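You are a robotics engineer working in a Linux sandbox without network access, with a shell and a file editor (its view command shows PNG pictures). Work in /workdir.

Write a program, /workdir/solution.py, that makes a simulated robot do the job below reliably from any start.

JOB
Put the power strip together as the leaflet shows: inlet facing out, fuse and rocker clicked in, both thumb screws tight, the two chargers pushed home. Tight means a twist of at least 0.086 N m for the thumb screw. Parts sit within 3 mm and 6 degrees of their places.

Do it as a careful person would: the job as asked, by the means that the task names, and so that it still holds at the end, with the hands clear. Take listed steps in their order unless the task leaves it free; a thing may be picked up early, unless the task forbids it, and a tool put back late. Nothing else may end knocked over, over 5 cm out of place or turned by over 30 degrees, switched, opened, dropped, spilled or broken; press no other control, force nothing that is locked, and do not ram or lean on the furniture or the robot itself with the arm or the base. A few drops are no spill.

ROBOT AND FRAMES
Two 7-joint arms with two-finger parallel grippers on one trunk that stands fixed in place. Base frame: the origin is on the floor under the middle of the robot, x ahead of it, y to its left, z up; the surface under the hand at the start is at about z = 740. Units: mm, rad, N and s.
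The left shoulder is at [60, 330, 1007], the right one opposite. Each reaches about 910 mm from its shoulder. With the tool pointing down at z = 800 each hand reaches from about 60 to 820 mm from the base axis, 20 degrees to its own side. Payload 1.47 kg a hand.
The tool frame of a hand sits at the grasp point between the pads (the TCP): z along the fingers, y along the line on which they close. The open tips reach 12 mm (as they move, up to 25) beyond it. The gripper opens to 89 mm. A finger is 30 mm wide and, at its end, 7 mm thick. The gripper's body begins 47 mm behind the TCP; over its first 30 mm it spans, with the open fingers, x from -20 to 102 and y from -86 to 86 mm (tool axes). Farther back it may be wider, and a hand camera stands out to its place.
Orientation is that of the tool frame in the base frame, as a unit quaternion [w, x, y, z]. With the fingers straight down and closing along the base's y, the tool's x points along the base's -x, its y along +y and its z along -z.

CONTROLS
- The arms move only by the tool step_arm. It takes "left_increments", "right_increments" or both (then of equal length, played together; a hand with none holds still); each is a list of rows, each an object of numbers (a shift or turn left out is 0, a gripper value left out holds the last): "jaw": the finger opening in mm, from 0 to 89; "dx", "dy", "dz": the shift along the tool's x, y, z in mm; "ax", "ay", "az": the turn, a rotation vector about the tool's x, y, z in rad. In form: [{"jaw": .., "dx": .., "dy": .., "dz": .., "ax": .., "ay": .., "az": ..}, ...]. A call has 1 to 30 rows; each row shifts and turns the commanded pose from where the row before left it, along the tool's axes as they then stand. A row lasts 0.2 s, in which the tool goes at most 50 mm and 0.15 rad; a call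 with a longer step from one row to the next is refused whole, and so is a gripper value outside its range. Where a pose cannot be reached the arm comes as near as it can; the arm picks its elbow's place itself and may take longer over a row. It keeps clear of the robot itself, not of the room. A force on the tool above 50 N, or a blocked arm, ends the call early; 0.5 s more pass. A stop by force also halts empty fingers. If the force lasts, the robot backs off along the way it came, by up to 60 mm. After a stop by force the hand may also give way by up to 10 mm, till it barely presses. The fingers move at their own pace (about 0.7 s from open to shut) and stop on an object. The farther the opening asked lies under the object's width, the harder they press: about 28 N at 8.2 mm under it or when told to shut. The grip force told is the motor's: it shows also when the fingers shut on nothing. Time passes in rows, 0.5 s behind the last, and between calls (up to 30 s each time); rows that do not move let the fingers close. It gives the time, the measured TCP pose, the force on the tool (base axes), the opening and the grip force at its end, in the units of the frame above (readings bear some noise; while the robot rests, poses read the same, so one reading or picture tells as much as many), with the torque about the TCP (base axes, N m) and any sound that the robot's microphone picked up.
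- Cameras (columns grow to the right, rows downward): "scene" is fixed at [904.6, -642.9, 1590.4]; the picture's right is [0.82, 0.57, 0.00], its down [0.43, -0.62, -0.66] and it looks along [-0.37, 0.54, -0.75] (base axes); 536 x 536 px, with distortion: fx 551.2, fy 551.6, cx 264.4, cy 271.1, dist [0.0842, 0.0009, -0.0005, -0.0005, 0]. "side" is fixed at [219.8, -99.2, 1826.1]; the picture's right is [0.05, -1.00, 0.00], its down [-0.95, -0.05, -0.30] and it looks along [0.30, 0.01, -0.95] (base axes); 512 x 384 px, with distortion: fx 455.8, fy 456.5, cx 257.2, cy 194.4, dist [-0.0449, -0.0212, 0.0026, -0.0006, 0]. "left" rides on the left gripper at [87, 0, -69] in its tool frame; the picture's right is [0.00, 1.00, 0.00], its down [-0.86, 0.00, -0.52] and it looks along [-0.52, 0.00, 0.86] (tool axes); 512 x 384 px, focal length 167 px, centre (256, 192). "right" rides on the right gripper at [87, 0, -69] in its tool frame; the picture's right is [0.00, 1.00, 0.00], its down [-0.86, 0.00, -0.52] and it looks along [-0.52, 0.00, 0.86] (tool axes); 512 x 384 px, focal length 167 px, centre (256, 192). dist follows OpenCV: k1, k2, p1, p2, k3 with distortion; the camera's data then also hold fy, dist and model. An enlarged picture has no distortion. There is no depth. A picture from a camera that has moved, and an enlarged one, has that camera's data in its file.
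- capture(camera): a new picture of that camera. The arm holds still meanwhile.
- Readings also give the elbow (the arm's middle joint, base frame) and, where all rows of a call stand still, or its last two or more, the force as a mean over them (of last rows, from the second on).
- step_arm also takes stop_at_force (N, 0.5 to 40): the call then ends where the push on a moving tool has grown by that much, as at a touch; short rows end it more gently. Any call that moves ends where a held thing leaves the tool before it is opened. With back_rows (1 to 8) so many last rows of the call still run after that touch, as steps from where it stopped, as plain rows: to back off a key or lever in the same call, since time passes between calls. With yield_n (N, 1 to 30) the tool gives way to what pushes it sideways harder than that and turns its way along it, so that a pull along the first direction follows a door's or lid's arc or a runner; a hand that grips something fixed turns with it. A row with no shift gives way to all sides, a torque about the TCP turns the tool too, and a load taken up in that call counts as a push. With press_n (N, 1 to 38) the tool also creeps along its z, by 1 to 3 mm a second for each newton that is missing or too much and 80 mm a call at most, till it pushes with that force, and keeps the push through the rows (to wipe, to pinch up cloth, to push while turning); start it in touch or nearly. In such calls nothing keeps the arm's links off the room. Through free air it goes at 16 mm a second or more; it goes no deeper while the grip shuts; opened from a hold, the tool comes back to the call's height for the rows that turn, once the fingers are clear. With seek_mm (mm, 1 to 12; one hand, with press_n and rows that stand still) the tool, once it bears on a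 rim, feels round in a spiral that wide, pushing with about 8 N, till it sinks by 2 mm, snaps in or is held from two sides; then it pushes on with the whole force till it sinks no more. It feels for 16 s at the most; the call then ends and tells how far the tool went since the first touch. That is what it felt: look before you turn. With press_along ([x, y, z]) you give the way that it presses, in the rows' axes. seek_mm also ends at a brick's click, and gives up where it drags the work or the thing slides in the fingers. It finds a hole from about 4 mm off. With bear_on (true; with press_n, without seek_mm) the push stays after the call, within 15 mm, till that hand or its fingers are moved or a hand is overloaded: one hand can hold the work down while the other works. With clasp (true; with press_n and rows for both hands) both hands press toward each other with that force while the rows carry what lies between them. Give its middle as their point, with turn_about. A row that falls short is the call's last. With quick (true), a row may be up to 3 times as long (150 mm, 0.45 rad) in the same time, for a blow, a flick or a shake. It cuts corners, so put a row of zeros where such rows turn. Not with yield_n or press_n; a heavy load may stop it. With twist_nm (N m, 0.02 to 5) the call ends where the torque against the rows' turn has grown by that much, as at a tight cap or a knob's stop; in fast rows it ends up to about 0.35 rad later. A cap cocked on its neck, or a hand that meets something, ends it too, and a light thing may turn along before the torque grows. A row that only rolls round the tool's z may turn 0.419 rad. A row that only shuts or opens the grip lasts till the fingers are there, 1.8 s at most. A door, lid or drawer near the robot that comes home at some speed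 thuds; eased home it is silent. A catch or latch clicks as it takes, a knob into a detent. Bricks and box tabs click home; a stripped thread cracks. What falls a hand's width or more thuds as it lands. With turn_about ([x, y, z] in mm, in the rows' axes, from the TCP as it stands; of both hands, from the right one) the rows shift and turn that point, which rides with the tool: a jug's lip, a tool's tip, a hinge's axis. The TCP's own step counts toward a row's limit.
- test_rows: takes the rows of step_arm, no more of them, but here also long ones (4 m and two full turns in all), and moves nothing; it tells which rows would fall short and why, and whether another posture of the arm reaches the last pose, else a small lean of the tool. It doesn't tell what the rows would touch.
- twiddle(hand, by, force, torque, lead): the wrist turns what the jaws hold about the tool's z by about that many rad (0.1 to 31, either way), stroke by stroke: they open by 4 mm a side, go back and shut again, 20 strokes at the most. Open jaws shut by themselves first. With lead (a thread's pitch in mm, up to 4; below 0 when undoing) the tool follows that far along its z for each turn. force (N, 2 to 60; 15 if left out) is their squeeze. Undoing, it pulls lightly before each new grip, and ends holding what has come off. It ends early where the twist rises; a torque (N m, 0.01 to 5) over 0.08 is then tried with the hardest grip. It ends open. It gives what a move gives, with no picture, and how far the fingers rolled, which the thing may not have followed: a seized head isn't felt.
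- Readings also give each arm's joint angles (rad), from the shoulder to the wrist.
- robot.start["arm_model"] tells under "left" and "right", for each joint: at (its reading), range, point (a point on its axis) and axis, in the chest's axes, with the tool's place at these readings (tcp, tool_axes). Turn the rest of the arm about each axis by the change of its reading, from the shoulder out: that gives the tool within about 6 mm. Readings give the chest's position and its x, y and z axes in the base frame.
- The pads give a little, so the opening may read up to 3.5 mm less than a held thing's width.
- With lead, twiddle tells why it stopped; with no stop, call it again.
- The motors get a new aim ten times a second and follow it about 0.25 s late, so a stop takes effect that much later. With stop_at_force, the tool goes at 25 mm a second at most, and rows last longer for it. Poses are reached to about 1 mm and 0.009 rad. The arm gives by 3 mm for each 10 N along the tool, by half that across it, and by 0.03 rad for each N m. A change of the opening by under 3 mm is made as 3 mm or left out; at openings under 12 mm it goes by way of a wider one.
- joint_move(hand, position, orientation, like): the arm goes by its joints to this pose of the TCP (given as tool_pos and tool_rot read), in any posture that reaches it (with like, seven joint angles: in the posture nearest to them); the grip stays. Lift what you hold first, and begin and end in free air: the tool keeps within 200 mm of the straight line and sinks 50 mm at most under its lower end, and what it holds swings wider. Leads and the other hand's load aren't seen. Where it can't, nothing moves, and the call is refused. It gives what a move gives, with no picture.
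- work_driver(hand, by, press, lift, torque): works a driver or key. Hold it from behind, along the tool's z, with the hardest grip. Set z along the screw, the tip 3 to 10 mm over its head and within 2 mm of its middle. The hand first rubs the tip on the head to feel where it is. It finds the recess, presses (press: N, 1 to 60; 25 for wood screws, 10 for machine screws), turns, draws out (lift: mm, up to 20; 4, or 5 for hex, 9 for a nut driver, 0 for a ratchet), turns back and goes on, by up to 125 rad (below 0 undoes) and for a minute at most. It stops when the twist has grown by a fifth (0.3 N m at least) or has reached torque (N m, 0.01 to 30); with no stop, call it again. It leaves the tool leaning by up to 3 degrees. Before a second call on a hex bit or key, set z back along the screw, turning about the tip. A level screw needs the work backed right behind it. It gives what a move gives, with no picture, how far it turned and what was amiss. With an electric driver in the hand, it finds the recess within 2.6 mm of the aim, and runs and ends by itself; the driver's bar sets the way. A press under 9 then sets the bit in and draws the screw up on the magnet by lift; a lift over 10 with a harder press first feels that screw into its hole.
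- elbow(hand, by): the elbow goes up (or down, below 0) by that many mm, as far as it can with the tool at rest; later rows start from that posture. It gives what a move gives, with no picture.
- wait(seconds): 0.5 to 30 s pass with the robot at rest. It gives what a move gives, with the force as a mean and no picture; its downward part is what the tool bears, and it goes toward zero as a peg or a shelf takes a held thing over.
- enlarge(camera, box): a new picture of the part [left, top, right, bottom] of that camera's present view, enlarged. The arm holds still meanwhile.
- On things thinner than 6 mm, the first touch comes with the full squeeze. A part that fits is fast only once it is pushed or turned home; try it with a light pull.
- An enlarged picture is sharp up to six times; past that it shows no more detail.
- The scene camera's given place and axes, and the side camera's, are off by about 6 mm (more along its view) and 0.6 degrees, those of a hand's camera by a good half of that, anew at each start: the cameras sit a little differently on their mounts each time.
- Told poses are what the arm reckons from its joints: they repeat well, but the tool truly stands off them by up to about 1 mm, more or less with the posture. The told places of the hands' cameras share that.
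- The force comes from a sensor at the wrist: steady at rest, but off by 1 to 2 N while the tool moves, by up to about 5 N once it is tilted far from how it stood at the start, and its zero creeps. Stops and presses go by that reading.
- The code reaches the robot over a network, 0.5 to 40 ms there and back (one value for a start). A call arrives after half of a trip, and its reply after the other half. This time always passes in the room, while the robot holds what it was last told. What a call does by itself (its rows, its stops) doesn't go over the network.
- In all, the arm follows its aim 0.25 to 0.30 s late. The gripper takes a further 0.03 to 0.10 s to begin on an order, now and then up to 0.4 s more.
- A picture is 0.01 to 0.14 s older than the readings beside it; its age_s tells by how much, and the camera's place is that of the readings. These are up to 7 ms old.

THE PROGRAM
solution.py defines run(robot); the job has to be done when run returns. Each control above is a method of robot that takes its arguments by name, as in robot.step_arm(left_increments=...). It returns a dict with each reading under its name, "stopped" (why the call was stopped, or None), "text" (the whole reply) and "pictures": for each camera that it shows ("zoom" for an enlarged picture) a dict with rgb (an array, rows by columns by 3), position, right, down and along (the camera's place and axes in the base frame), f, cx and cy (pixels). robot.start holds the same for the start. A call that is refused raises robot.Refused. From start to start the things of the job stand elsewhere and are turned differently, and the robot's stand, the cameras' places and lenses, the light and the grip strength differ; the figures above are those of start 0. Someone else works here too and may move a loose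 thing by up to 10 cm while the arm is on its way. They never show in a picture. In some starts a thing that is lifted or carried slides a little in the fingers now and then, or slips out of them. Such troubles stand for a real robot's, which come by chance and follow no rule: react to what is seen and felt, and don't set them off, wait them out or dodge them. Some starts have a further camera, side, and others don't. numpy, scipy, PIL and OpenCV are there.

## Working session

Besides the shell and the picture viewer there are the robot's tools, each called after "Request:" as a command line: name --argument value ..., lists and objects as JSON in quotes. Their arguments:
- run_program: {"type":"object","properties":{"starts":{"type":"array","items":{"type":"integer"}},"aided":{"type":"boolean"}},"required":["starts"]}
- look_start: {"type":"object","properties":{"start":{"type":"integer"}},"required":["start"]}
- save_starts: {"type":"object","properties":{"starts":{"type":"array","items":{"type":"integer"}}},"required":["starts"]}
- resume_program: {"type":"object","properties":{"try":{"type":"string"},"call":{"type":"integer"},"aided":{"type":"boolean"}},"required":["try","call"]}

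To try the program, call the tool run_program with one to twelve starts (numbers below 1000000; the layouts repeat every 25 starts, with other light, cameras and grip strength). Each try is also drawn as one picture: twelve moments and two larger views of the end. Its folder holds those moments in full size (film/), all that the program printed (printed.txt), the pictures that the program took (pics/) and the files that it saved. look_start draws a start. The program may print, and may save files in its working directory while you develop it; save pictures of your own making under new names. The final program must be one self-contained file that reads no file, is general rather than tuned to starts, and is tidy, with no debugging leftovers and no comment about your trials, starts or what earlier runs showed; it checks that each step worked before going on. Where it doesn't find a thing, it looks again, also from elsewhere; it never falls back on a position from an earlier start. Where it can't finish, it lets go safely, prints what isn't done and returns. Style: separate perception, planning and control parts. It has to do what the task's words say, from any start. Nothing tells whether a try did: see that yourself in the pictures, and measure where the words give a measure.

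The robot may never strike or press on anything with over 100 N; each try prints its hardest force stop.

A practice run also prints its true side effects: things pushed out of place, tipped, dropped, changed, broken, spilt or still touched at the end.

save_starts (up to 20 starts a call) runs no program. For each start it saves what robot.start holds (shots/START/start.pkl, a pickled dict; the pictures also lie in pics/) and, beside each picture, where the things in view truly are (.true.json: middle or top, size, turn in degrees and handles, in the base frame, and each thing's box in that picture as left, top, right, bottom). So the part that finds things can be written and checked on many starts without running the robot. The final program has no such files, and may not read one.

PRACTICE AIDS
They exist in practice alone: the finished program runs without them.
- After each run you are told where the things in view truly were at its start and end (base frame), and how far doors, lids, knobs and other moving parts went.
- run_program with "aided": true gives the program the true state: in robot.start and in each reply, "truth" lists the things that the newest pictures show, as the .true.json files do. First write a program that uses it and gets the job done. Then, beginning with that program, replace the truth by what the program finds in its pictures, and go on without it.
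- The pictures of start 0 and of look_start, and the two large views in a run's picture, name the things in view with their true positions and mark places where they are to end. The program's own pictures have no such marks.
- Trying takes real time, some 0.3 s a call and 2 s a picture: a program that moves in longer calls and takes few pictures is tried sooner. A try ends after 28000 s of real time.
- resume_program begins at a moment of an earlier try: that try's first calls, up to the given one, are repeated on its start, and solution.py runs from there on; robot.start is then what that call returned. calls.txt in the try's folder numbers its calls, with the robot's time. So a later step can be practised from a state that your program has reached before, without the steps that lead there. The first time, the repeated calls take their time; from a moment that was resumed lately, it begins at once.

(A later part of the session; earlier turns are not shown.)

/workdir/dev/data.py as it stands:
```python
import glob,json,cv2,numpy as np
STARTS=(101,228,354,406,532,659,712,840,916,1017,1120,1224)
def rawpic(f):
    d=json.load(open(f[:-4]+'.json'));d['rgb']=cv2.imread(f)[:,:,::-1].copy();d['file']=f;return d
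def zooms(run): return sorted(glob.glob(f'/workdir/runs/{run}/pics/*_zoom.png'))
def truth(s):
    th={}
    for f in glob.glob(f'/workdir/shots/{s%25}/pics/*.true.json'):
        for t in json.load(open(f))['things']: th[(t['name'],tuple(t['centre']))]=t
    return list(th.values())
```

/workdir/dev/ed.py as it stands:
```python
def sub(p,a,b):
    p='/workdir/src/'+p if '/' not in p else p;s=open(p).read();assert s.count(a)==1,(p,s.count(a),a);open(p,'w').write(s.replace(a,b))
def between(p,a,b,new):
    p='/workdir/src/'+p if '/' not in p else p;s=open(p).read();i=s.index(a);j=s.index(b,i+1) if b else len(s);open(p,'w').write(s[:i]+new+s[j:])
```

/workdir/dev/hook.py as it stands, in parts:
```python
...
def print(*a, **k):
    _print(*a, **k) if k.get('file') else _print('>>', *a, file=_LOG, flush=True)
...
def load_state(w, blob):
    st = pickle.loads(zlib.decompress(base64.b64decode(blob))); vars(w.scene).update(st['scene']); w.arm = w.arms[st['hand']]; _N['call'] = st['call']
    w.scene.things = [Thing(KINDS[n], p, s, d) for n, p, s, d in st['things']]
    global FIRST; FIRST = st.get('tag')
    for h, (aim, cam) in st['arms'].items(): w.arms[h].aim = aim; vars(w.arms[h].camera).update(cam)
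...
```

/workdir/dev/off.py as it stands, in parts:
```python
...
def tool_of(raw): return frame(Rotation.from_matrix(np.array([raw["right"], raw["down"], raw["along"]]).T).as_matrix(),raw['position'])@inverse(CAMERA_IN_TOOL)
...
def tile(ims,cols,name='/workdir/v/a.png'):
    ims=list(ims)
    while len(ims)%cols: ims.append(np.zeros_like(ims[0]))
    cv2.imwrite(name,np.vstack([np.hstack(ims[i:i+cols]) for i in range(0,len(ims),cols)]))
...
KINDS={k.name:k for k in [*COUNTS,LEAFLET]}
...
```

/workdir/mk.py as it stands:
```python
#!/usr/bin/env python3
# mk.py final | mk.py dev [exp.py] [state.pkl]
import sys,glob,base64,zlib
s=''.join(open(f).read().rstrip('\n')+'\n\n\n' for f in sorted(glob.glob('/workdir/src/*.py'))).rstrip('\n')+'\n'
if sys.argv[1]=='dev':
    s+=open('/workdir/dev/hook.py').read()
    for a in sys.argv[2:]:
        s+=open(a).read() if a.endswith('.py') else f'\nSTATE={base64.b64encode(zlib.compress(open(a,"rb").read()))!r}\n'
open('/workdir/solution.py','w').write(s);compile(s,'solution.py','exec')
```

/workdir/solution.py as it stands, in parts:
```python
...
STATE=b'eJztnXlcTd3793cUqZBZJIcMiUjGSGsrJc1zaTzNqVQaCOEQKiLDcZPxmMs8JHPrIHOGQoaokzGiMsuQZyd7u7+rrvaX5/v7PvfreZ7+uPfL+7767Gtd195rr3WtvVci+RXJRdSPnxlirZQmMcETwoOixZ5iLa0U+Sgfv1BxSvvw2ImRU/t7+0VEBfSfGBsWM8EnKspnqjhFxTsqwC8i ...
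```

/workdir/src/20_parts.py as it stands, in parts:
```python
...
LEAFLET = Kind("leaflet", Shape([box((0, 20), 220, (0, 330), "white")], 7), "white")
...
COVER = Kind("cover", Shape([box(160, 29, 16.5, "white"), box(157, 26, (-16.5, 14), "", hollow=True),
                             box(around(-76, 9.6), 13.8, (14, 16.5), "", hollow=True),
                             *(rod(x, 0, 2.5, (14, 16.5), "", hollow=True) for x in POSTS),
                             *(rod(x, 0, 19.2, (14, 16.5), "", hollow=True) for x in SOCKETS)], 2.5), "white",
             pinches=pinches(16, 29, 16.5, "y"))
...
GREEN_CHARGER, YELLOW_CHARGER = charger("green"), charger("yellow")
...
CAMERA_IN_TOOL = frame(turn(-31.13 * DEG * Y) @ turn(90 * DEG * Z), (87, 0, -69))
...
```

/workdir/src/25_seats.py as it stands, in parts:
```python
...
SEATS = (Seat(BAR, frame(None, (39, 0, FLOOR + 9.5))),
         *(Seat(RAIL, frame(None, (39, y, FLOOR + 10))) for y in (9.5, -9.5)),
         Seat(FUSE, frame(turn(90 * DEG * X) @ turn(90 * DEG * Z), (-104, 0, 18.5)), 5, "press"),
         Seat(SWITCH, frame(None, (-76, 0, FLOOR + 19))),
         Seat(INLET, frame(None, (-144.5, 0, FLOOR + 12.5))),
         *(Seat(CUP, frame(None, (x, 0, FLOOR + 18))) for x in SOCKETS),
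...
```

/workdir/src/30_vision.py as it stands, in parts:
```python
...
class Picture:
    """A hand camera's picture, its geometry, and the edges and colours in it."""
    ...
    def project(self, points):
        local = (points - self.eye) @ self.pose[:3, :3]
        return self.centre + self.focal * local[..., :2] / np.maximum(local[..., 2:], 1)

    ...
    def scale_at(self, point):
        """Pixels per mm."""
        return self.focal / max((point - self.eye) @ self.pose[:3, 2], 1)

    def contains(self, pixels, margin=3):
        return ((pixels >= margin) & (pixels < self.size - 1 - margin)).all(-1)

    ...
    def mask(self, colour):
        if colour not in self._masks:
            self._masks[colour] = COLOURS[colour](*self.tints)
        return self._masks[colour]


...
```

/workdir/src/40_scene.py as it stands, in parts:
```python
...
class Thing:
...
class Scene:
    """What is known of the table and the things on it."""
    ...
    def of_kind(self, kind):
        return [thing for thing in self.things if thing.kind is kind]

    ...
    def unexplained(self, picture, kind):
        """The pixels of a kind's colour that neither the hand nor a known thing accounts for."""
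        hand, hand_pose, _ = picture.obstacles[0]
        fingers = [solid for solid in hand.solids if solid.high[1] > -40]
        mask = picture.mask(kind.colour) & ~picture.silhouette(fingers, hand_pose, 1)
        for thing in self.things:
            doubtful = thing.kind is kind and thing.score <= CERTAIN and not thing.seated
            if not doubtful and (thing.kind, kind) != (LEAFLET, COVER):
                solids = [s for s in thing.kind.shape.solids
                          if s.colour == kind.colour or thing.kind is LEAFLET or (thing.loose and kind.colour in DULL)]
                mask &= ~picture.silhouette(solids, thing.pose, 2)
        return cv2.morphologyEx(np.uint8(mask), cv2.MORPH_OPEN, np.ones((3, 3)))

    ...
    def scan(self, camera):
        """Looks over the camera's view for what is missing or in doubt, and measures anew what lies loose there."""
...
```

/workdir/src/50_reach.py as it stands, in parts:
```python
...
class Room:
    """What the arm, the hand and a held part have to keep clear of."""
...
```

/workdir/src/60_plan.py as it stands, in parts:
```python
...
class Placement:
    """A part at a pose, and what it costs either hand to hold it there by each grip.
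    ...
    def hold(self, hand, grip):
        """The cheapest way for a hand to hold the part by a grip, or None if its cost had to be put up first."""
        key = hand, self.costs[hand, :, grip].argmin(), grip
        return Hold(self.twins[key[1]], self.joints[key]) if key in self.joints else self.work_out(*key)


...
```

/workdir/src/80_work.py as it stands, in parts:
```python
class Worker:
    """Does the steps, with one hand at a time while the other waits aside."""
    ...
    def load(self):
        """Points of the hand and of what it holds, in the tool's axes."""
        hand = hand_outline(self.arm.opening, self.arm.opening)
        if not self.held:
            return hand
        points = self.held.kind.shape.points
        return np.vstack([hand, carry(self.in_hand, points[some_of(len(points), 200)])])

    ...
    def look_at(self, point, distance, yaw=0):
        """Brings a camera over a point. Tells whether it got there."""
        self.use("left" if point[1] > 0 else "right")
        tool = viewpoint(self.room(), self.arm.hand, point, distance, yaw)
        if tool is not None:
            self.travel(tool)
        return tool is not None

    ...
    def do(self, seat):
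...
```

```bash
cd /workdir && cat >> dev/off.py <<'E'
def scene_of(path):
    st=pickle.load(open(glob.glob('/workdir/runs/'+path)[0],'rb'));sc=Scene();vars(sc).update(st['scene']);sc.things=[Thing(KINDS[n],p,s,d) for n,p,s,d in st['things']];return sc
def plan_view(sc,name='/workdir/v/a.png',extra=()):
    im=np.full((760,1300,3),60,'u1');px=lambda P:np.int32(np.c_[620-P[:,1],960-P[:,0]])
    col=dict(wood=(90,150,190),white=(230,230,230),copper=(40,90,220),yellow=(0,210,230),blue=(255,90,0),black=(0,0,0),grey=(150,140,140),red=(0,0,255),green=(0,200,0))
    for t in sorted(sc.things,key=lambda t:t.loose):
        for u in px(t.points): cv2.circle(im,tuple(map(int,u)),1,col[t.kind.colour],-1)
    for P in extra:
        for u in px(P): cv2.circle(im,tuple(map(int,u)),1,(255,0,255),-1)
    a,b=px(np.array([sc.table_low,sc.table_high]));cv2.rectangle(im,tuple(map(int,a)),tuple(map(int,b)),(0,255,0),1)
    if name: cv2.imwrite(name,im)
    return im
E
cat > /tmp/a.py <<'E'
exec(open('/workdir/dev/off.py').read())
sc=scene_of('012*/state_14.pkl');plan_view(sc)
t=sc.of_kind(GREEN_CHARGER)[0];print(t.pose,t.score)
room=Room(sc,[t]);src=Placement(room,t.kind,t.pose)
print(len(src.grips),np.isfinite(src.lowest).sum(1))
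n=0
for h in (0,1):
  for g in np.flatnonzero(np.isfinite(src.lowest[h])):
    while np.isfinite(src.lowest[h,g]) and not src.hold(h,g): pass
print(np.isfinite(src.lowest).sum(1),src.lowest.min(1))
E
OMP_NUM_THREADS=1 python3 /tmp/a.py
```

```text
Traceback (most recent call last):
  File "/tmp/a.py", line 3, in <module>
    t=sc.of_kind(GREEN_CHARGER)[0];print(t.pose,t.score)
      ~~~~~~~~~~~~~~~~~~~~~~~~~^^^
IndexError: list index out of range
```

View /workdir/v/a.png

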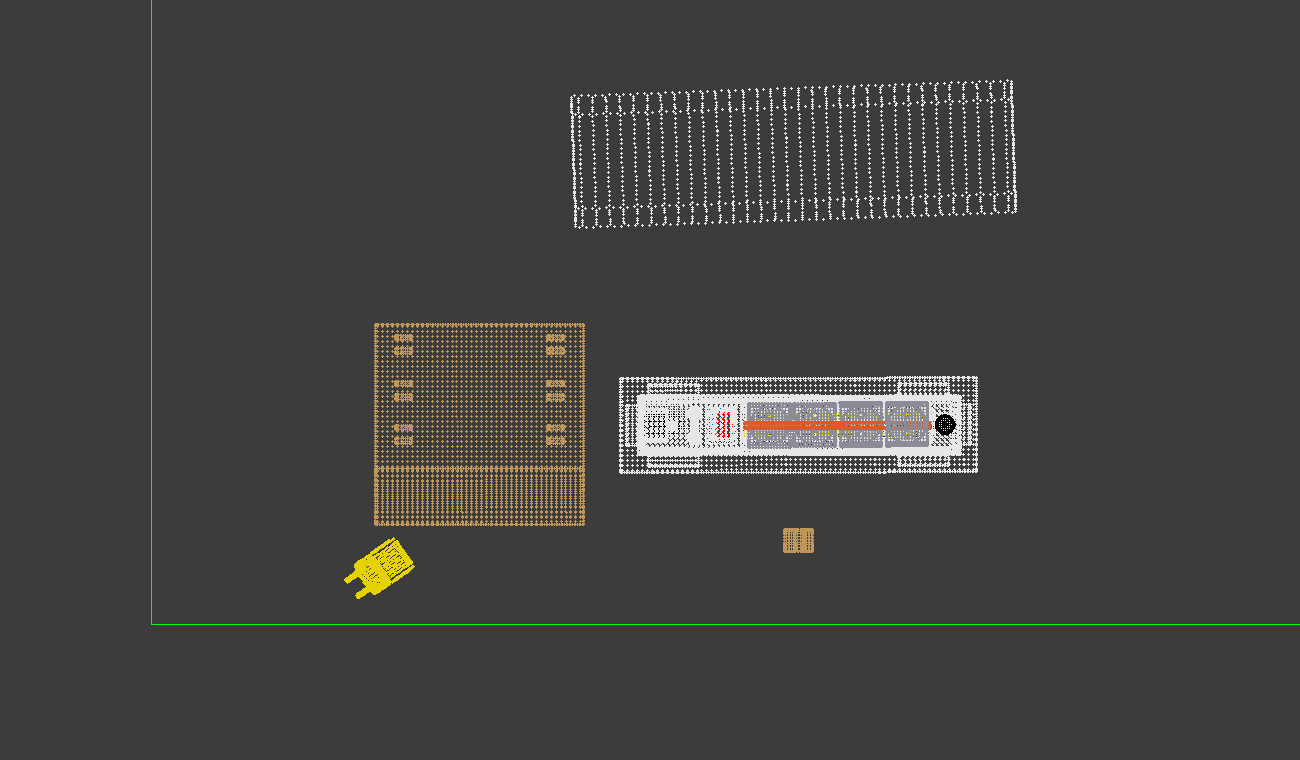

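```bash
cd /workdir && grep -n "green" runs/00[789]*/log.txt runs/012*/log.txt | cut -c1-700; cat dev/t_scan.py; cat dev/data.py
```

```text
runs/008_start1017/log.txt:23:table [ 335.48 -827.4 ] [1020.22  468.88] [('rack', 536, 141, 740, 0.77), ('yellow', 389, 243, 758, 0.79), ('switch', 461, -113, 759, 0.84), ('rail', 568, 141, 757, 0.85), ('rail', 491, 270, 756, 0.79), ('earth ', 572, 26, 767, 0.76), ('inlet', 371, 96, 752, 0.75), ('rocker', 402, -57, 748, 0.96), ('cradle', 419, -179, 740, 0.7), ('thumb ', 600, 127, 756, 0.63), ('fuse', 419, -162, 743, 0.54), ('green ', 687, 109, 758, 0.59), ('base', 537, -180, 748, 0.71), ('cover', 636, -194, 756, 0.96), ('socket', 415, -317, 758, 0.89), ('socket', 470, -486, 758, 0.91), ('socket', 556, -485, 758, 0.95), ('thumb ', 348, -196, 749, 0.71), ('socket', 411, -624, 758, 0.93), ('lea
runs/012_start1017/log.txt:393:STEP 14 green charger
exec(open('/workdir/dev/off.py').read())
ims=[]
for st in map(int,sys.argv[1:]):
    F=Fake(st);F.calibrate();sc=Scene();t0=time.time();pans=[]
    for k in (0,1,2,3,4,5): c=F.at(k);sc.scan(c);pans.append(c.panorama())
    msg=[]
    for t in truth(st):
        K=KIND_OF[t['name']];th=min(sc.of_kind(K),key=lambda a:length(a.position-t['centre']),default=None)
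        if th is None: msg.append(f'MISS {K.name} {t["centre"]}');continue
        d=th.position-t['centre'];per=360/K.symmetry;dy=(heading(th.pose[:3,0])/DEG-t['yaw']+per/2)%per-per/2 if K.rests[0] is Z else 0;tl=np.arccos(th.pose[2,2])/DEG-t.get('tilt',0) if K is not FUSE else 0
        if length(d)>3.5 or abs(dy)>2.5 or abs(tl)>4 or th.score<.45: msg.append(f'{K.name} {d} yaw {dy:.0f} tilt {tl:.0f} s {th.score:.2f}')
    print(st,f'{time.time()-t0:.0f}s',F.n,[(a.kind.name,*a.position[:2].round().tolist(),round(heading(a.pose[:3,0])/DEG),round(float(a.score),2)) for a in sc.things if a.kind in(LEAFLET,BASE)],msg)
    pickle.dump(([(a.kind.name,a.pose,a.score) for a in sc.things],sc.table_low,sc.table_high),open(f'/workdir/d2/scene{st}.pkl','wb'))
    tile([overlay(p,[(a.kind.shape,a.pose,f'{a.score:.2f}') for a in sc.things],.5) for p in pans],3,f'/workdir/v/scan{st}.png')
import glob,json,cv2,numpy as np
STARTS=(101,228,354,406,532,659,712,840,916,1017,1120,1224)
def rawpic(f):
    d=json.load(open(f[:-4]+'.json'));d['rgb']=cv2.imread(f)[:,:,::-1].copy();d['file']=f;return d
def zooms(run): return sorted(glob.glob(f'/workdir/runs/{run}/pics/*_zoom.png'))
def truth(s):
    th={}
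    for f in glob.glob(f'/workdir/shots/{s%25}/pics/*.true.json'):
        for t in json.load(open(f))['things']: th[(t['name'],tuple(t['centre']))]=t
    return list(th.values())
```

```bash
cd /workdir && grep -n "^table" runs/009*/log.txt | cut -c1-1000; sed -n '1,/STEP 0/p' runs/009*/log.txt | cut -c1-160 | tail -22; cat > /tmp/a.py <<'E'
exec(open('/workdir/dev/off.py').read())
fs=zooms('009_start1017');ims=[]
for f in fs[:140]:
    r=rawpic(f);p=Picture(r,tool_of(r),CAMERA_IN_TOOL,np.ones(3,'f4'));u=p.project(np.array([688,109,758.]))
    if p.contains(u,60) and p.scale_at(np.array([688,109,758.]))>1.8: im=r['rgb'][:,:,::-1].copy();cv2.putText(im,f[-12:],(3,16),0,.6,(0,255,255));ims.append(im)
print(len(ims));tile(ims[:6],3)
E
OMP_NUM_THREADS=1 python3 /tmp/a.py
```

```text
23:table [ 335.59 -828.3 ] [1020.12  468.98] [('rack', 536, 141, 740, 0.77), ('yellow', 389, 242, 758, 0.77), ('switch', 461, -113, 759, 0.86), ('rail', 567, 140, 757, 0.87), ('rail', 490, 270, 756, 0.8), ('inlet', 370, 96, 752, 0.76), ('rocker', 402, -56, 748, 0.95), ('cradle', 419, -179, 740, 0.7), ('thumb ', 599, 127, 756, 0.64), ('base', 537, -179, 747, 0.7), ('cover', 636, -194, 756, 0.96), ('socket', 416, -317, 758, 0.89), ('socket', 471, -486, 758, 0.88), ('socket', 557, -485, 758, 0.94), ('earth ', 579, 17, 749, 0.87), ('thumb ', 348, -196, 749, 0.72), ('fuse', 420, -162, 743, 0.53), ('socket', 412, -624, 758, 0.92), ('leafle', 740, -176, 740, 1.0)]
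  #3 t0.8 step l n1 j89.0  [556.7 193.3 985.1] F [0. 0. 0.] w 88.7 0.1 
  #5 t2.3 step l n2 j60.0  [556.7 193.3 985.1] F [ 0.   0.  -0.1] w 59.8 0.1 
  #8 t3.8 step l n1 j36.0  [556.7 193.3 985.1] F [ 0.  -0.1  0. ] w 36.0 0.1 
  #11 t5.0 step l n1 j16.0  [556.7 193.3 985.1] F [-0.1  0.   0. ] w 16.0 0.2 
  #13 t6.9 step l n3 j89.0  [556.7 193.3 985.1] F [0. 0. 0.] w 88.7 0.1 
  #16 t7.7 step r n1 j89.0  [ 423.4 -187.8 1028.4] F [-0.1 -0.1 -0.1] w 88.7 0.2 
  #18 t9.4 step r n2 j60.0  [ 423.4 -187.8 1028.4] F [-0.1 -0.1  0. ] w 59.8 0.1 
  #21 t10.7 step r n1 j36.0  [ 423.4 -187.8 1028.4] F [0.3 0.  0. ] w 36.0 0.1 
  #24 t12.1 step r n1 j16.0  [ 423.4 -187.8 1028.4] F [0.  0.  0.2] w 16.0 0.1 
  #26 t14.0 step r n3 j89.0  [ 423.4 -187.8 1028.4] F [ 0.2  0.2 -0.2] w 88.7 0.0 
  #27 t17.3 join r n0 j  [ 289.9 -469.6 1019.8] F [-0.4  0.2  0.2] w 88.7 0.0 dq 0.02
  #28 t21.3 join l n0 j  [ 391.3  175.5 1026.8] F [-0.1  0.   0.1] w 88.7 0.1 dq 0.00
  #53 t39.5 join l n0 j  [ 603.2  175.2 1027. ] F [-0.2  0.1 -0.1] w 88.7 0.0 dq 0.08
  #72 t50.9 join l n0 j  [ 289.2  470.6 1020. ] F [-0.1  0.3 -0.2] w 88.7 0.1 dq 0.02
  #73 t53.5 join r n0 j  [ 601.3 -175.8 1027.1] F [-0.1 -0.3  0.2] w 88.7 0.0 dq 0.03
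  #90 t61.7 join r n0 j  [ 391.7 -176.  1027.2] F [0.4 0.  0.4] w 88.7 0.0 dq 0.01
  #106 t67.5 join r n0 j  [ 391.9 -526.8 1027.6] F [-0.2  0.   0.2] w 88.7 0.0 dq 0.03
  #120 t72.7 join r n0 j  [ 602.  -525.6 1027. ] F [ 0.2 -0.1  0.1] w 88.7 0.1 dq 0.08
== state 0 call 135 cpu 45
STEP 0 earth bar
0Traceback (most recent call last):
  File "/tmp/a.py", line 6, in <module>
    print(len(ims));tile(ims[:6],3)
                    ~~~~^^^^^^^^^^^
  File "<string>", line 39, in tile
    return _nx.concatenate(arrs, 0, dtype=dtype, casting=casting)
           ~~~~~~~~~~~~~~~^^^^^^^^^^^^^^^^^^^^^^^^^^^^^^^^^^^^^^^
ValueError: need at least one array to concatenate
```

View /workdir/v/a.png

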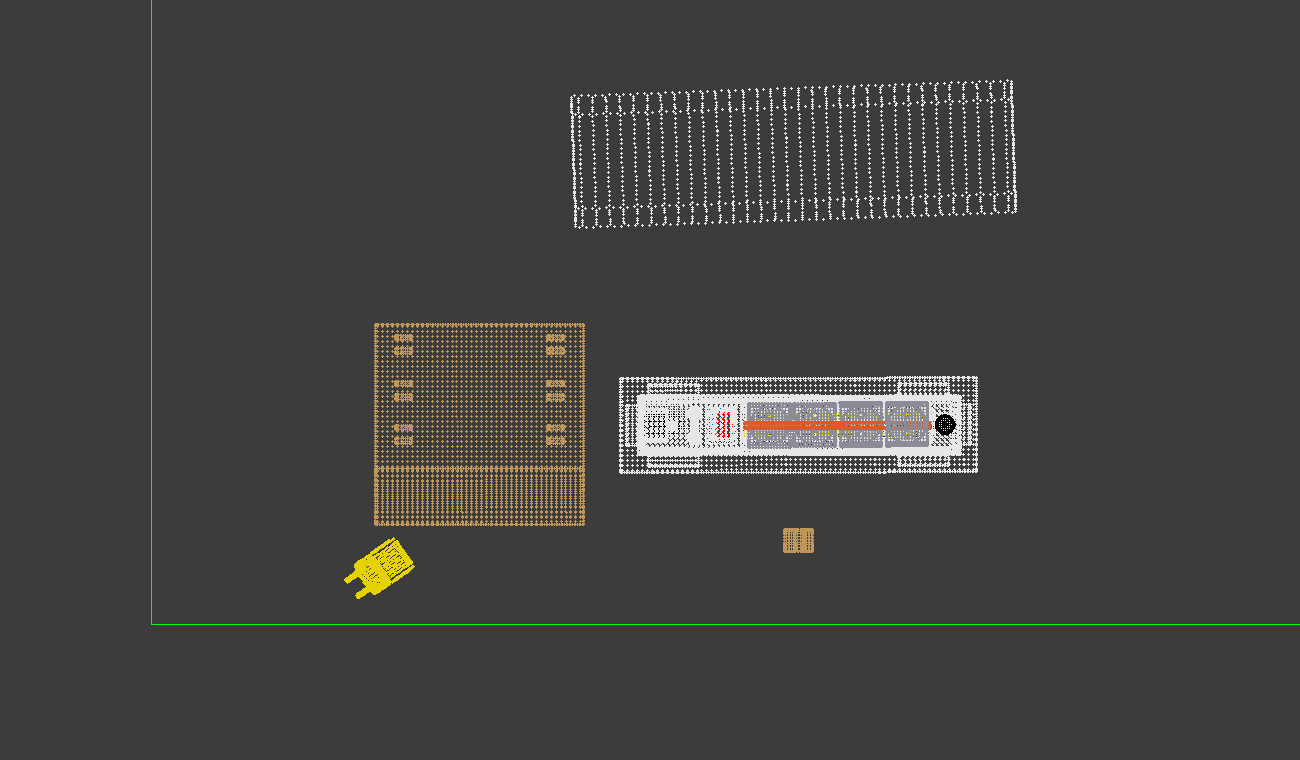

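```bash
cd /workdir && ls runs/009_start1017/pics | wc -l; ls runs/009_start1017/pics | head -5;  ls runs/009_start1017/pics | tail -3; du -sh runs; df -h /workdir | tail -1; cat > /tmp/a.py <<'E'
exec(open('/workdir/dev/off.py').read())
fs=zooms('009_start1017');ims=[]
for f in fs[:140]:
    r=rawpic(f);p=Picture(r,tool_of(r),CAMERA_IN_TOOL,np.ones(3,'f4'));u=p.project(np.array([688,109,758.]))
    if p.contains(u,20) and p.scale_at(np.array([688,109,758.]))>.9: im=r['rgb'][:,:,::-1].copy();cv2.putText(im,f[-12:],(3,16),0,.6,(0,255,255));ims.append(im)
print(len(ims));tile(ims[:6],3)
E
OMP_NUM_THREADS=1 python3 /tmp/a.py
```

```text
292
000_left.json
000_left.png
000_right.json
000_right.png
000_scene.json
229_zoom.png
230_zoom.json
230_zoom.png
620M	runs
/dev/vda        252G  2.3G   79G   3% /
8
```

View /workdir/v/a.png

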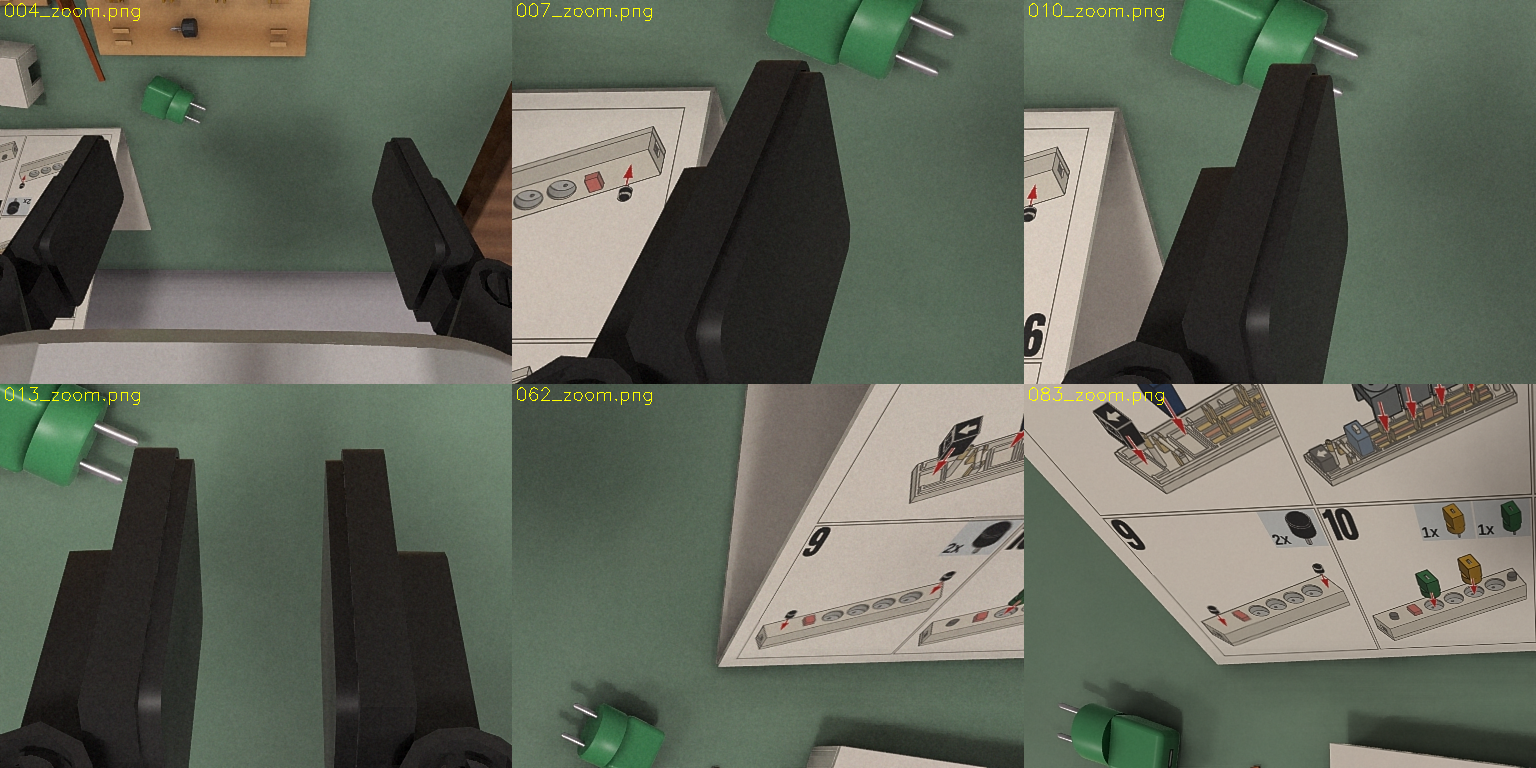

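```bash
cd /workdir && cat > /tmp/a.py <<'E'
exec(open('/workdir/dev/off.py').read())
fs=zooms('009_start1017');ims=[]
st=pickle.load(open('/workdir/runs/009_start1017/state_0.pkl','rb'));cam=st['arms']['left'][1]
for f in fs[:140]:
    r=rawpic(f);p=Picture(r,tool_of(r),cam['in_tool'],cam['balance']);u=p.project(np.array([688,109,758.]))
    n=int(f[-12:-9])
    if 28<n<72 and p.contains(u,20):
        im=r['rgb'][:,:,::-1].copy();cv2.putText(im,f[-12:],(3,16),0,.6,(0,255,255));ims.append(im);m=im.copy();m[p.mask('green')]=(255,0,255);ims.append(m)
        x,y=np.int32(u);print(n,p.scale_at(np.array([688,109,758.])),[np.percentile(a[y-6:y+6,x-6:x+6],(10,50,90)) for a in p.tints])
print(len(ims));tile(ims[:6],2)
E
OMP_NUM_THREADS=1 python3 /tmp/a.py
```

```text
62 1.4796261950737128 [array([-0.68, -0.61, -0.41]), array([-0.47, -0.44, -0.32]), array([0.03, 0.1 , 0.25])]
2
```

View /workdir/v/a.png

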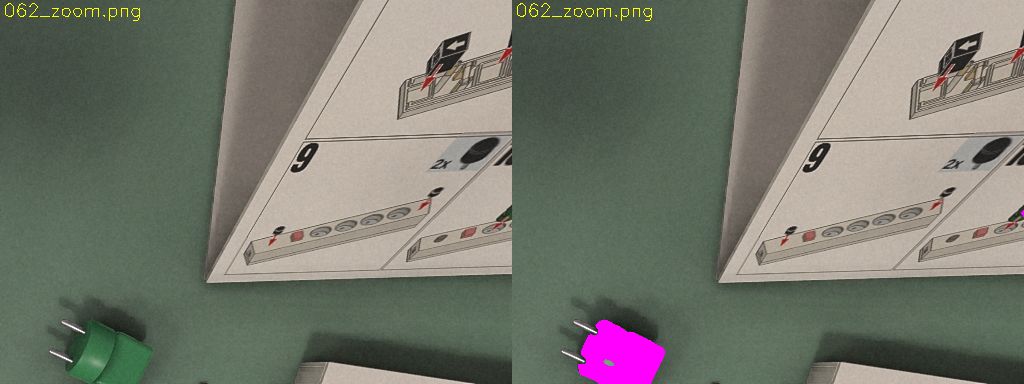

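```bash
cd /workdir
python3 - <<'E'
exec(open('/workdir/dev/ed.py').read())
sub('40_scene.py','(thing.kind, kind) != (LEAFLET, COVER):','(thing.kind is not LEAFLET or self.of_kind(COVER)):')
E
cat > exp/ch.py <<'E'
def main(robot):
    w=Worker(robot);load_state(w,STATE)
    w.look_at(np.array([660,110,740.]),370);w.scene.scan(w.arm.camera)
    for seat in SEATS[14:]: w.do(seat)
E
./mk.py dev exp/ch.py runs/012_start1017/state_14.pkl
```

```text
(no output)
```

Request:
resume_program --try "012_start1017" --call 502

```text
start 1017: the program ran to its end; ended at 956 s after 79 calls; force stops 1, the hardest at 50 N; side effects: none; picture: runs/014_start1017/film.png
truly, at the start (base frame, mm): copper earth bar middle [577.0, 17.0, 749.0], turned 7.0 degrees; brass contact rail middle [569.0, 140.0, 758.0], turned -90.0 degrees; brass contact rail middle [492.0, 270.0, 756.0], turned -76.0 degrees; mains inlet middle [371.0, 95.0, 752.0], turned 70.0 degrees; switch block middle [461.0, -113.0, 759.0], turned -105.0 degrees; socket cup middle [411.0, -624.0, 758.0], turned 81.0 degrees; socket cup middle [415.0, -317.0, 758.0], turned 4.0 degrees; socket cup middle [556.0, -485.0, 758.0], turned 18.0 degrees; socket cup middle [470.0, -486.0, 758.0], turned -167.0 degrees; strip cover middle [634.0, -194.0, 756.0], turned -98.0 degrees; cartridge fuse middle [419.0, -162.0, 743.0], turned -93.0 degrees; red rocker middle [402.0, -57.0, 748.0], turned -106.0 degrees; thumb screw middle [601.0, 126.0, 757.0], turned -87.0 degrees; thumb screw middle [348.0, -196.0, 749.0], turned -33.0 degrees; green charger middle [688.0, 109.0, 758.0], turned -112.0 degrees; yellow charger middle [389.0, 242.0, 758.0], turned -55.0 degrees
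truly, at the end (base frame, mm): copper earth bar middle [535.0, -218.0, 762.0], turned 90.0 degrees; brass contact rail middle [545.0, -218.0, 763.0], turned 90.0 degrees; brass contact rail middle [526.0, -218.0, 763.0], turned -90.0 degrees; mains inlet middle [536.0, -34.0, 765.0], turned -90.0 degrees; socket cup middle [536.0, -287.0, 771.0], turned -90.0 degrees; socket cup middle [536.0, -149.0, 771.0], turned 90.0 degrees; socket cup middle [536.0, -241.0, 771.0], turned 90.0 degrees; socket cup middle [536.0, -195.0, 771.0], turned -90.0 degrees; strip cover middle [536.0, -179.0, 775.0], turned -90.0 degrees; red rocker middle [536.0, -104.0, 793.0], turned -90.0 degrees; thumb screw middle [536.0, -53.0, 793.0], turned -25.0 degrees; thumb screw middle [536.0, -324.0, 793.0], turned -111.0 degrees; green charger middle [536.0, -149.0, 791.0], turned 90.0 degrees; yellow charger middle [536.0, -241.0, 791.0], turned -90.0 degrees; strip bottom shell middle [536.0, -179.0, 769.0], turned -90.0 degrees; power strip leaflet middle [835.0, -170.0, 873.0], turned -88.0 degrees
```

```bash
cd /workdir && cut -c1-230 runs/014_start1017/log.txt | sed "s/, 'press_along': \[[^]]*\]//" | grep -v "join\|fit.*follow"
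```

```text
== state 14 call 509 cpu 3
STEP 14 green charger
 plan green charger [687.03 109.36 757.6 ] 1.4s ('right', 'w', 36.0, 'lean', 55, 45, 'cost', 2.83, True, array([ 6.02,  0.  , 28.39]))
  #514 t865.7 step r n2 j50.0  [676.9  84.3 818.8] F [ 0.1 -0.4  0. ] w 50.0 0.1 
  #515 t866.5 step r n1 j  [677.7  83.4 818.9] F [ 0.  -0.5 -0.1] w 50.0 0.0 
  #516 t869.0 step r n10 j {'stop_at_force': 5} [678.3  83.2 768.7] F [ 0.  -0.5  0.1] w 50.0 0.2 
  #517 t870.4 step r n3 j0.0  [678.4  83.1 768.7] F [-0.1 -0.4 -0.2] w 36.0 27.7 
  #518 t872.0 step r n5 j  [677.8  83.3 799.3] F [ 0.2 -0.2 -0.3] w 36.0 27.7 
  fit#519 held green charger e0.72 c0.96 seen0.86 d [ 0.53 -0.04  0.21] [-0.22  0.    0.21] at [688.02 108.52 788.41] 0.72/0.74
  fit#523 held green charger e0.83 c0.96 seen0.86 d [-0.07  0.01  0.14] [ 0.04  0.02 -0.16] at [ 534.81 -148.11  848.75] 0.83/0.83
  fit#524 locate cover e0.88 c0.89 seen0.56 d [0.25 0.02 0.33] [-0.03  0.    0.2 ] at [ 535.26 -180.14  775.62] 
  #525 t878.9 step r n5 j  [ 534.9 -133.9  853.3] F [-0.2  0.1 -0.4] w 36.0 27.8 
  #526 t884.2 step r n25 j {'stop_at_force': 3.5} [ 535.5 -134.   828.6] F [-0.5 -0.4  0.3] w 36.0 27.7  stopped in row 24 (right hand): force
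>>   high 1.59
  #527 t885.2 step r n1 j41.0  [ 535.4 -134.   828.5] F [-0.5 -0.1  0. ] w 40.8 0.1 
  #528 t887.0 step r n6 j  [ 534.9 -135.   887.4] F [ 0.  -0.3 -0.1] w 40.8 0.0 
  #529 t888.3 step r n2 j89.0  [ 535.  -135.   887.5] F [-0.2 -0.1  0. ] w 88.7 0.1 
  fit#530 locate cover e0.77 c0.75 seen0.42 d [-0.1   0.59  0.06] [ 0.    0.   -0.07] at [ 535.16 -179.55  775.68] 
  fit#531 inspect green charger e0.84 c0.88 seen0.68 d [ 0.39 -0.84 11.32] [-1.   -0.09 -1.  ] at [ 535.52 -150.39  803.5 ] 0.20/0.84
>>   off [ 0.39 -0.84 11.32 -0.02 -0.   -0.02]
  fit#532 locate cover e0.75 c0.73 seen0.42 d [ 0.01 -0.03  0.04] [-0.01  0.   -0.01] at [ 535.17 -179.58  775.72] 
  fit#534 locate cover e0.68 c0.92 seen0.65 d [-0.09 -0.05 -0.14] [-0.01  0.01  0.18] at [ 535.08 -179.63  775.58] 
  #535 t892.9 step r n4 j0.0  [ 535.2 -149.7  898.4] F [-0.3 -0.1 -0.5] w 0.0 22.7 
  #536 t894.8 step r n7 j {'stop_at_force': 5} [ 534.9 -149.8  866.1] F [-0.3 -0.1  0. ] w 0.0 23.0 
  #537 t897.0 step r n21 j {'stop_at_force': 3} [ 535.7 -149.7  860. ] F [-0.5 -0.3  0.4] w 0.0 23.1  stopped in row 8 (right hand): force
>>   touch 11.68
  #538 t898.1 step r n3 j {'press_n': 8} [ 535.9 -149.3  859.1] F [-1.6 -1.2  7. ] w 0.0 22.2 
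>>   pressed 8 10.78
  #539 t899.3 step r n3 j {'press_n': 15} [ 536.2 -149.3  853.7] F [-1.7 -1.6  7.5] w 0.0 22.2 
>>   pressed 15 5.38
  #540 t900.5 step r n3 j {'press_n': 22} [ 537.3 -148.9  851.9] F [-6.6 -3.4 21.1] w 0.0 22.4 
>>   pressed 22 3.58
  #541 t901.7 step r n3 j {'press_n': 30} [ 537.3 -149.3  847.5] F [-0.6 -0.6  0.4] w 0.0 22.5  heard: snap stops so far: 1, the hardest at 50 N stopped in row 3 (right hand): the force on the tool
>>   pressed 30 -0.82
  #542 t902.9 step r n3 j {'press_n': 38} [ 538.4 -149.1  847.6] F [-14.6  -6.6  32.6] w 0.0 21.8  stops so far: 1, the hardest at 50 N
>>   pressed 38 -0.72
  #543 t904.7 step r n6 j  [ 537.3 -149.3  874.1] F [-0.2 -0.2 -0.6] w 0.0 22.8  stops so far: 1, the hardest at 50 N
  #544 t906.6 step r n4 j89.0  [ 537.2 -149.3  874. ] F [-0.2 -0.2 -0.1] w 88.7 0.0  stops so far: 1, the hardest at 50 N
  fit#545 locate cover e0.72 c0.93 seen0.61 d [ 1.1   0.52 -0.04] [ 0.   -0.04  0.  ] at [ 536.18 -179.11  775.54] 
  fit#546 inspect green charger e0.76 c0.77 seen0.71 d [ 0.87  0.09 -0.05] [0.05 0.01 1.53] at [ 536.93 -149.01  791.97] 0.76/0.77
>>   off [ 0.87  0.09 -0.05  0.    0.    0.03]
== state 15 call 546 cpu 7
STEP 15 yellow charger
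 plan yellow charger [389.26 242.42 757.84] 1.7s ('right', 'w', 36.0, 'lean', 40, 60, 'cost', 3.31, True, array([ 8.72,  0.  , 27.84]))
  #549 t913.3 step r n2 j41.0  [403.  222.4 823.8] F [-0.1 -0.4 -0.3] w 40.8 0.1  stops so far: 1, the hardest at 50 N
  #550 t914.1 step r n1 j  [403.7 221.4 823.7] F [-0.3 -0.2  0. ] w 40.8 0.1  stops so far: 1, the hardest at 50 N
  #551 t916.6 step r n10 j {'stop_at_force': 5} [403.6 221.7 774.1] F [-0.3 -0.6 -0.2] w 40.8 0.0  stops so far: 1, the hardest at 50 N
  #552 t917.8 step r n2 j0.0  [403.5 221.6 774.1] F [-0.4 -0.6 -0.2] w 36.0 28.4  stops so far: 1, the hardest at 50 N
  #553 t919.4 step r n5 j  [403.3 221.1 814.1] F [-0.7 -0.5 -0.7] w 36.0 28.3  stops so far: 1, the hardest at 50 N
  fit#554 held yellow charger e0.70 c0.99 seen0.86 d [-0.31 -0.02  0.  ] [ 0.18  0.25 -0.02] at [389.81 240.94 798.28] 0.70/0.76
  fit#558 held yellow charger e0.64 c0.96 seen0.86 d [0.46 0.   0.27] [-0.05 -0.13 -0.15] at [ 535.27 -240.36  848.52] 0.64/0.68
  fit#559 locate cover e0.84 c0.80 seen0.60 d [ 0.21  0.11 -0.13] [-0.01  0.02 -0.06] at [ 536.39 -179.    775.41] 
  #560 t927.6 step r n5 j  [ 536.6 -260.4  849.9] F [-0.1 -0.6 -0.2] w 36.0 28.1  stops so far: 1, the hardest at 50 N
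  #561 t933.0 step r n25 j {'stop_at_force': 3.5} [ 537.1 -261.1  825.3] F [ 0.1 -0.4  0. ] w 36.0 28.3  stops so far: 1, the hardest at 50 N stopped in row 24 (right hand): force
>>   high 1.64
  #562 t934.0 step r n1 j41.0  [ 536.5 -260.2  825.5] F [ 0.1 -0.3 -0.1] w 40.8 0.2  stops so far: 1, the hardest at 50 N
  #563 t935.8 step r n6 j  [ 535.5 -260.3  885.3] F [ 0.  -0.6 -0.2] w 40.8 0.0  stops so far: 1, the hardest at 50 N
  #564 t937.1 step r n2 j89.0  [ 535.8 -260.3  885.5] F [ 0.2 -0.3 -0.4] w 88.7 0.0  stops so far: 1, the hardest at 50 N
  fit#565 locate cover e0.87 c0.86 seen0.36 d [-0.06 -0.52  0.13] [ 0.01  0.01 -0.05] at [ 536.32 -179.52  775.54] 
  fit#566 inspect yellow charger e0.87 c0.91 seen0.58 d [ 0.6   0.62 11.49] [-4.02  0.21 -0.63] at [ 536.89 -240.9   803.56] 0.16/0.87
>>   off [ 0.6   0.62 11.49 -0.07  0.   -0.01]
  fit#567 locate cover e0.86 c0.89 seen0.36 d [-0.02  0.02  0.05] [ 0.03  0.   -0.01] at [ 536.31 -179.51  775.59] 
  fit#569 locate cover e0.72 c0.95 seen0.53 d [-0.12  0.25 -0.26] [ 0.03 -0.01  0.06] at [ 536.19 -179.26  775.33] 
  #570 t942.3 step r n4 j0.0  [ 536.6 -241.3  898.1] F [-0.6 -0.2  0. ] w 0.0 22.7  stops so far: 1, the hardest at 50 N
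  #571 t944.2 step r n7 j {'stop_at_force': 5} [ 536.5 -241.4  866.1] F [-0.2 -0.2 -0.1] w 0.0 23.1  stops so far: 1, the hardest at 50 N
  #572 t946.4 step r n21 j {'stop_at_force': 3} [ 536.5 -241.3  860.2] F [-0.2 -0.6  0.1] w 0.0 22.5  stops so far: 1, the hardest at 50 N stopped in row 9 (right hand): force
>>   touch 12.15
  #573 t947.6 step r n3 j {'press_n': 8} [ 536.9 -240.9  859. ] F [-2.2 -0.6  8.2] w 0.0 22.0  stops so far: 1, the hardest at 50 N
>>   pressed 8 10.95
  #574 t948.8 step r n3 j {'press_n': 15} [ 537.1 -240.8  853.8] F [-2.6 -0.7  8.2] w 0.0 22.0  stops so far: 1, the hardest at 50 N
>>   pressed 15 5.75
  #575 t949.9 step r n3 j {'press_n': 22} [ 537.4 -240.   852.3] F [-7.6 -1.  21.8] w 0.0 22.4  stops so far: 1, the hardest at 50 N
>>   pressed 22 4.25
  #576 t951.1 step r n3 j {'press_n': 30} [ 537.8 -239.7  851.3] F [-11.7  -0.8  29.7] w 0.0 21.3  stops so far: 1, the hardest at 50 N
>>   pressed 30 3.25
  #577 t952.2 step r n3 j {'press_n': 38} [ 537.8 -240.6  847.4] F [-16.   -2.9  37.1] w 0.0 21.7  heard: snap stops so far: 1, the hardest at 50 N
>>   pressed 38 -0.65
  #578 t954.0 step r n6 j  [ 535.8 -241.9  872.5] F [-0.4 -0.5 -0.2] w 0.0 22.9  stops so far: 1, the hardest at 50 N
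  #579 t956.0 step r n4 j89.0  [ 535.9 -242.   872.5] F [-0.2 -0.5 -0.3] w 88.7 0.1  stops so far: 1, the hardest at 50 N
  fit#580 locate cover e0.71 c0.94 seen0.52 d [-0.29  0.02 -0.08] [-0.01  0.01  0.  ] at [ 535.9  -179.24  775.25] 
  fit#581 inspect yellow charger e0.75 c0.61 seen0.72 d [ 1.11 -0.25 -0.03] [ 0.   -0.   -0.44] at [ 537.03 -241.51  791.69] 0.75/0.78
>>   off [ 1.11 -0.25 -0.03  0.   -0.   -0.01]
== state end call 581 cpu 11
```

```bash
cd /workdir
export OMP_NUM_THREADS=1; (timeout 550 python3 dev/t_plan.py 228 354 406 532 659 712 > /tmp/p1.txt 2>&1 &) ; timeout 550 python3 dev/t_plan.py 840 916 1017 1120 1224 101 > /tmp/p2.txt 2>&1; sleep 20; cat /tmp/p1.txt /tmp/p2.txt; python3 - <<'E'
exec(open('/workdir/dev/data.py').read())
for s in range(25):
    out=[]
    for t in truth(s):
        c=np.array(t['centre']);sh=np.array([60,330*np.sign(c[1])]);d=np.hypot(*(c[:2]-sh))
        if d>745 and 'leaf' not in t['name']: out.append(f"{t['name'].split()[-1]}({c[0]:.0f},{c[1]:.0f}) d{d:.0f} rel{(t['yaw']-np.degrees(np.arctan2(*(c[:2]-sh)[::-1]))+90)%180-90:.0f}")
    if out: print(s,*out)
E
```

```text
228 48s eart:l0>0,2.0 rail:l15>15,2.5(6s) rail:l18>15,2.5 fuse:l0>0,4.3(10s) swit:l0>0,1.0 inle:l0>0,1.2 sock:r0>0,0.9 sock:r0>0,0.9 sock:r0>0,1.0 sock:r15>15,1.4 cove:r0>0,0.9 rock:l0>0,1.3 thum:r15>75,4.6 thum:l15>75,5.1 gree:r55>45,2.7 yell:l40>60,2.8
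354 28s eart:l45>45,4.8 rail:r15>15,2.8 rail:r45>45,3.5 fuse:r0>0,4.3(8s) swit:r0>0,1.0 inle:r0>0,1.3 sock:r0>0,0.9 sock:r0>0,1.0 sock:r0>0,1.0 sock:r0>0,1.0 cove:r0>0,1.7 rock:r0>0,1.3 thum:r15>75,4.7(5s) thum:l60>30,7.1 gree:l40>60,3.9 yell:r25>75,3.3
406 27s eart:l0>0,2.0 rail:l15>15,2.6(5s) rail:l16>15,2.8 fuse:l0>0,4.4(9s) swit:l0>0,1.0 inle:r0>0,1.2 sock:r0>0,0.9 sock:r0>0,0.9 sock:r0>0,1.0 sock:r0>0,1.0 cove:r0>0,0.9 rock:r0>0,1.3 thum:r15>75,4.7 thum:NONE[ 520. -203.  752.] gree:l21>75,5.2 yell:r35>60,4.3
532 29s eart:l14>15,2.7 rail:l17>15,2.8 rail:l33>30,3.4 fuse:l0>0,4.2(7s) swit:l0>0,1.0 inle:l15>15,1.6 sock:l15>15,1.1 sock:r15>15,1.2 sock:r0>0,1.1 sock:r15>15,1.5 cove:NONE[836. -49. 756.] rock:r15>15,2.0 thum:l12>75,4.3 thum:l0>90,5.2 gree:r55>45,2.8 yell:l10>10,6.7+r55>45,2.6
659 26s eart:l15>15,2.6 rail:l17>15,2.7 rail:l28>30,4.4 fuse:l0>0,4.3(10s) swit:l0>0,1.1 inle:l0>0,1.3 sock:r15>15,1.2 sock:r0>0,1.1 sock:r0>0,1.0 sock:r0>0,1.0 cove:NONE[810. -28. 756.] rock:l0>0,1.5 thum:l15>75,5.4 thum:l15>90,7.0 gree:r58>45,2.8 yell:r55>45,3.8
712 32s eart:l30>30,3.6 rail:r27>30,3.1 rail:l30>30,3.8 fuse:r0>0,4.3(9s) swit:r0>0,1.0 inle:r0>0,1.3 sock:r0>0,0.9 sock:r0>0,0.9 sock:r0>0,0.9 sock:r0>0,1.1 cove:r15>15,1.4 rock:r0>0,1.4 thum:r15>90,6.7(5s) thum:l15>0,10.4+r60>30,4.4(5s) gree:r26>25,5.7+l55>45,2.7 yell:r55>45,2.8
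840 46s eart:l30>30,3.8 rail:l30>30,3.0 rail:l45>45,3.5 fuse:r0>0,4.4(8s) swit:r0>0,1.1 inle:l0>0,1.5 sock:r0>0,1.0 sock:r0>0,0.9 sock:r0>0,1.0 sock:r30>30,3.8+r0>0,0.9 cove:NONE[840. -23. 756.] rock:r0>0,1.5 thum:r15>15,9.0+r60>30,4.4(7s) thum:NONE[656. 179. 756.] gree:l43>60,4.5 yell:r55>45,2.6
916 34s eart:NONE[700. 327. 742.] rail:l15>15,2.5 rail:l15>15,2.7 fuse:r0>0,4.2(8s) swit:r0>0,1.0 inle:l0>0,1.3 sock:r0>0,0.9 sock:r0>0,0.9 sock:r0>0,0.9 sock:r0>0,1.0 cove:r0>0,1.0 rock:r0>0,1.7 thum:l15>75,4.8(5s) thum:l0>0,8.2+r60>30,4.4(8s) gree:l55>45,2.9 yell:l55>45,3.0
1017 31s eart:r15>15,2.5 rail:r15>15,2.6(4s) rail:l4>0,3.0 fuse:l0>0,4.5(9s) swit:r0>0,1.0 inle:l0>0,1.3 sock:r0>0,0.9 sock:r0>0,0.9 sock:r0>0,0.9 sock:r0>0,1.0 cove:r0>0,0.9 rock:l0>0,1.4 thum:r60>30,4.6(5s) thum:l0>90,5.3 gree:r42>60,3.0 yell:r40>60,3.4
1120 19s eart:r0>0,2.2 rail:r15>15,2.6 rail:l30>30,3.4 fuse:r0>0,4.2(7s) swit:r0>0,1.0 inle:l0>0,1.3 sock:r0>0,0.9 sock:r0>0,0.9 sock:r0>0,1.0 sock:r15>15,1.2 cove:r0>0,1.0 rock:r0>0,1.4 thum:l63>30,4.5 thum:r11>75,4.9 gree:l45>45,2.2 yell:l40>60,3.0
1224 58s eart:l0>0,2.1 rail:l15>15,2.5 rail:l0>0,2.7 fuse:l0>0,3.9(43s) swit:r0>0,1.0 inle:r0>0,1.2 sock:r0>0,0.9 sock:r0>0,0.9 sock:r0>0,0.9 sock:r0>0,0.9 cove:r0>0,1.0 rock:l0>0,1.3 thum:l15>75,4.9 thum:r0>90,5.1 gree:l5>5,5.3+r55>45,2.7 yell:r55>45,2.8
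101 25s eart:l30>30,3.5 rail:l30>30,3.0 rail:l43>45,4.1 fuse:r0>0,4.4(8s) swit:r0>0,1.1 inle:l15>15,1.6 sock:r0>0,1.0 sock:r0>0,1.0 sock:r0>0,1.0 sock:r0>0,1.1 cove:r45>45,2.9 rock:r0>0,1.5 thum:l15>75,4.6(4s) thum:r15>0,9.9+r60>30,4.4 gree:NONE[855. 164. 757.] yell:r34>60,4.1
0 charger(821,206) d771 rel81
1 rail(791,61) d779 rel23 cover(818,-175) d774 rel64 charger(855,166) d812 rel65
2 rail(815,278) d757 rel90 cover(751,-23) d756 rel69
4 bar(894,163) d851 rel-10
5 rail(837,109) d808 rel73 screw(825,-51) d814 rel72
7 rail(861,234) d807 rel-79 cover(838,-48) d828 rel72
9 rail(812,344) d752 rel17 cover(810,-28) d809 rel71 screw(822,165) d780 rel86
12 screw(748,-9) d759 rel-62 charger(800,-53) d790 rel10
15 cup(835,-402) d778 rel86 cover(841,-21) d840 rel70 screw(754,-44) d751 rel-1
16 screw(767,92) d746 rel-21
18 inlet(783,-33) d782 rel-12
19 cup(791,-496) d750 rel-66
21 inlet(807,53) d797 rel22 charger(826,231) d772 rel74
23 block(748,3) d762 rel-88 cup(826,-464) d778 rel37
```

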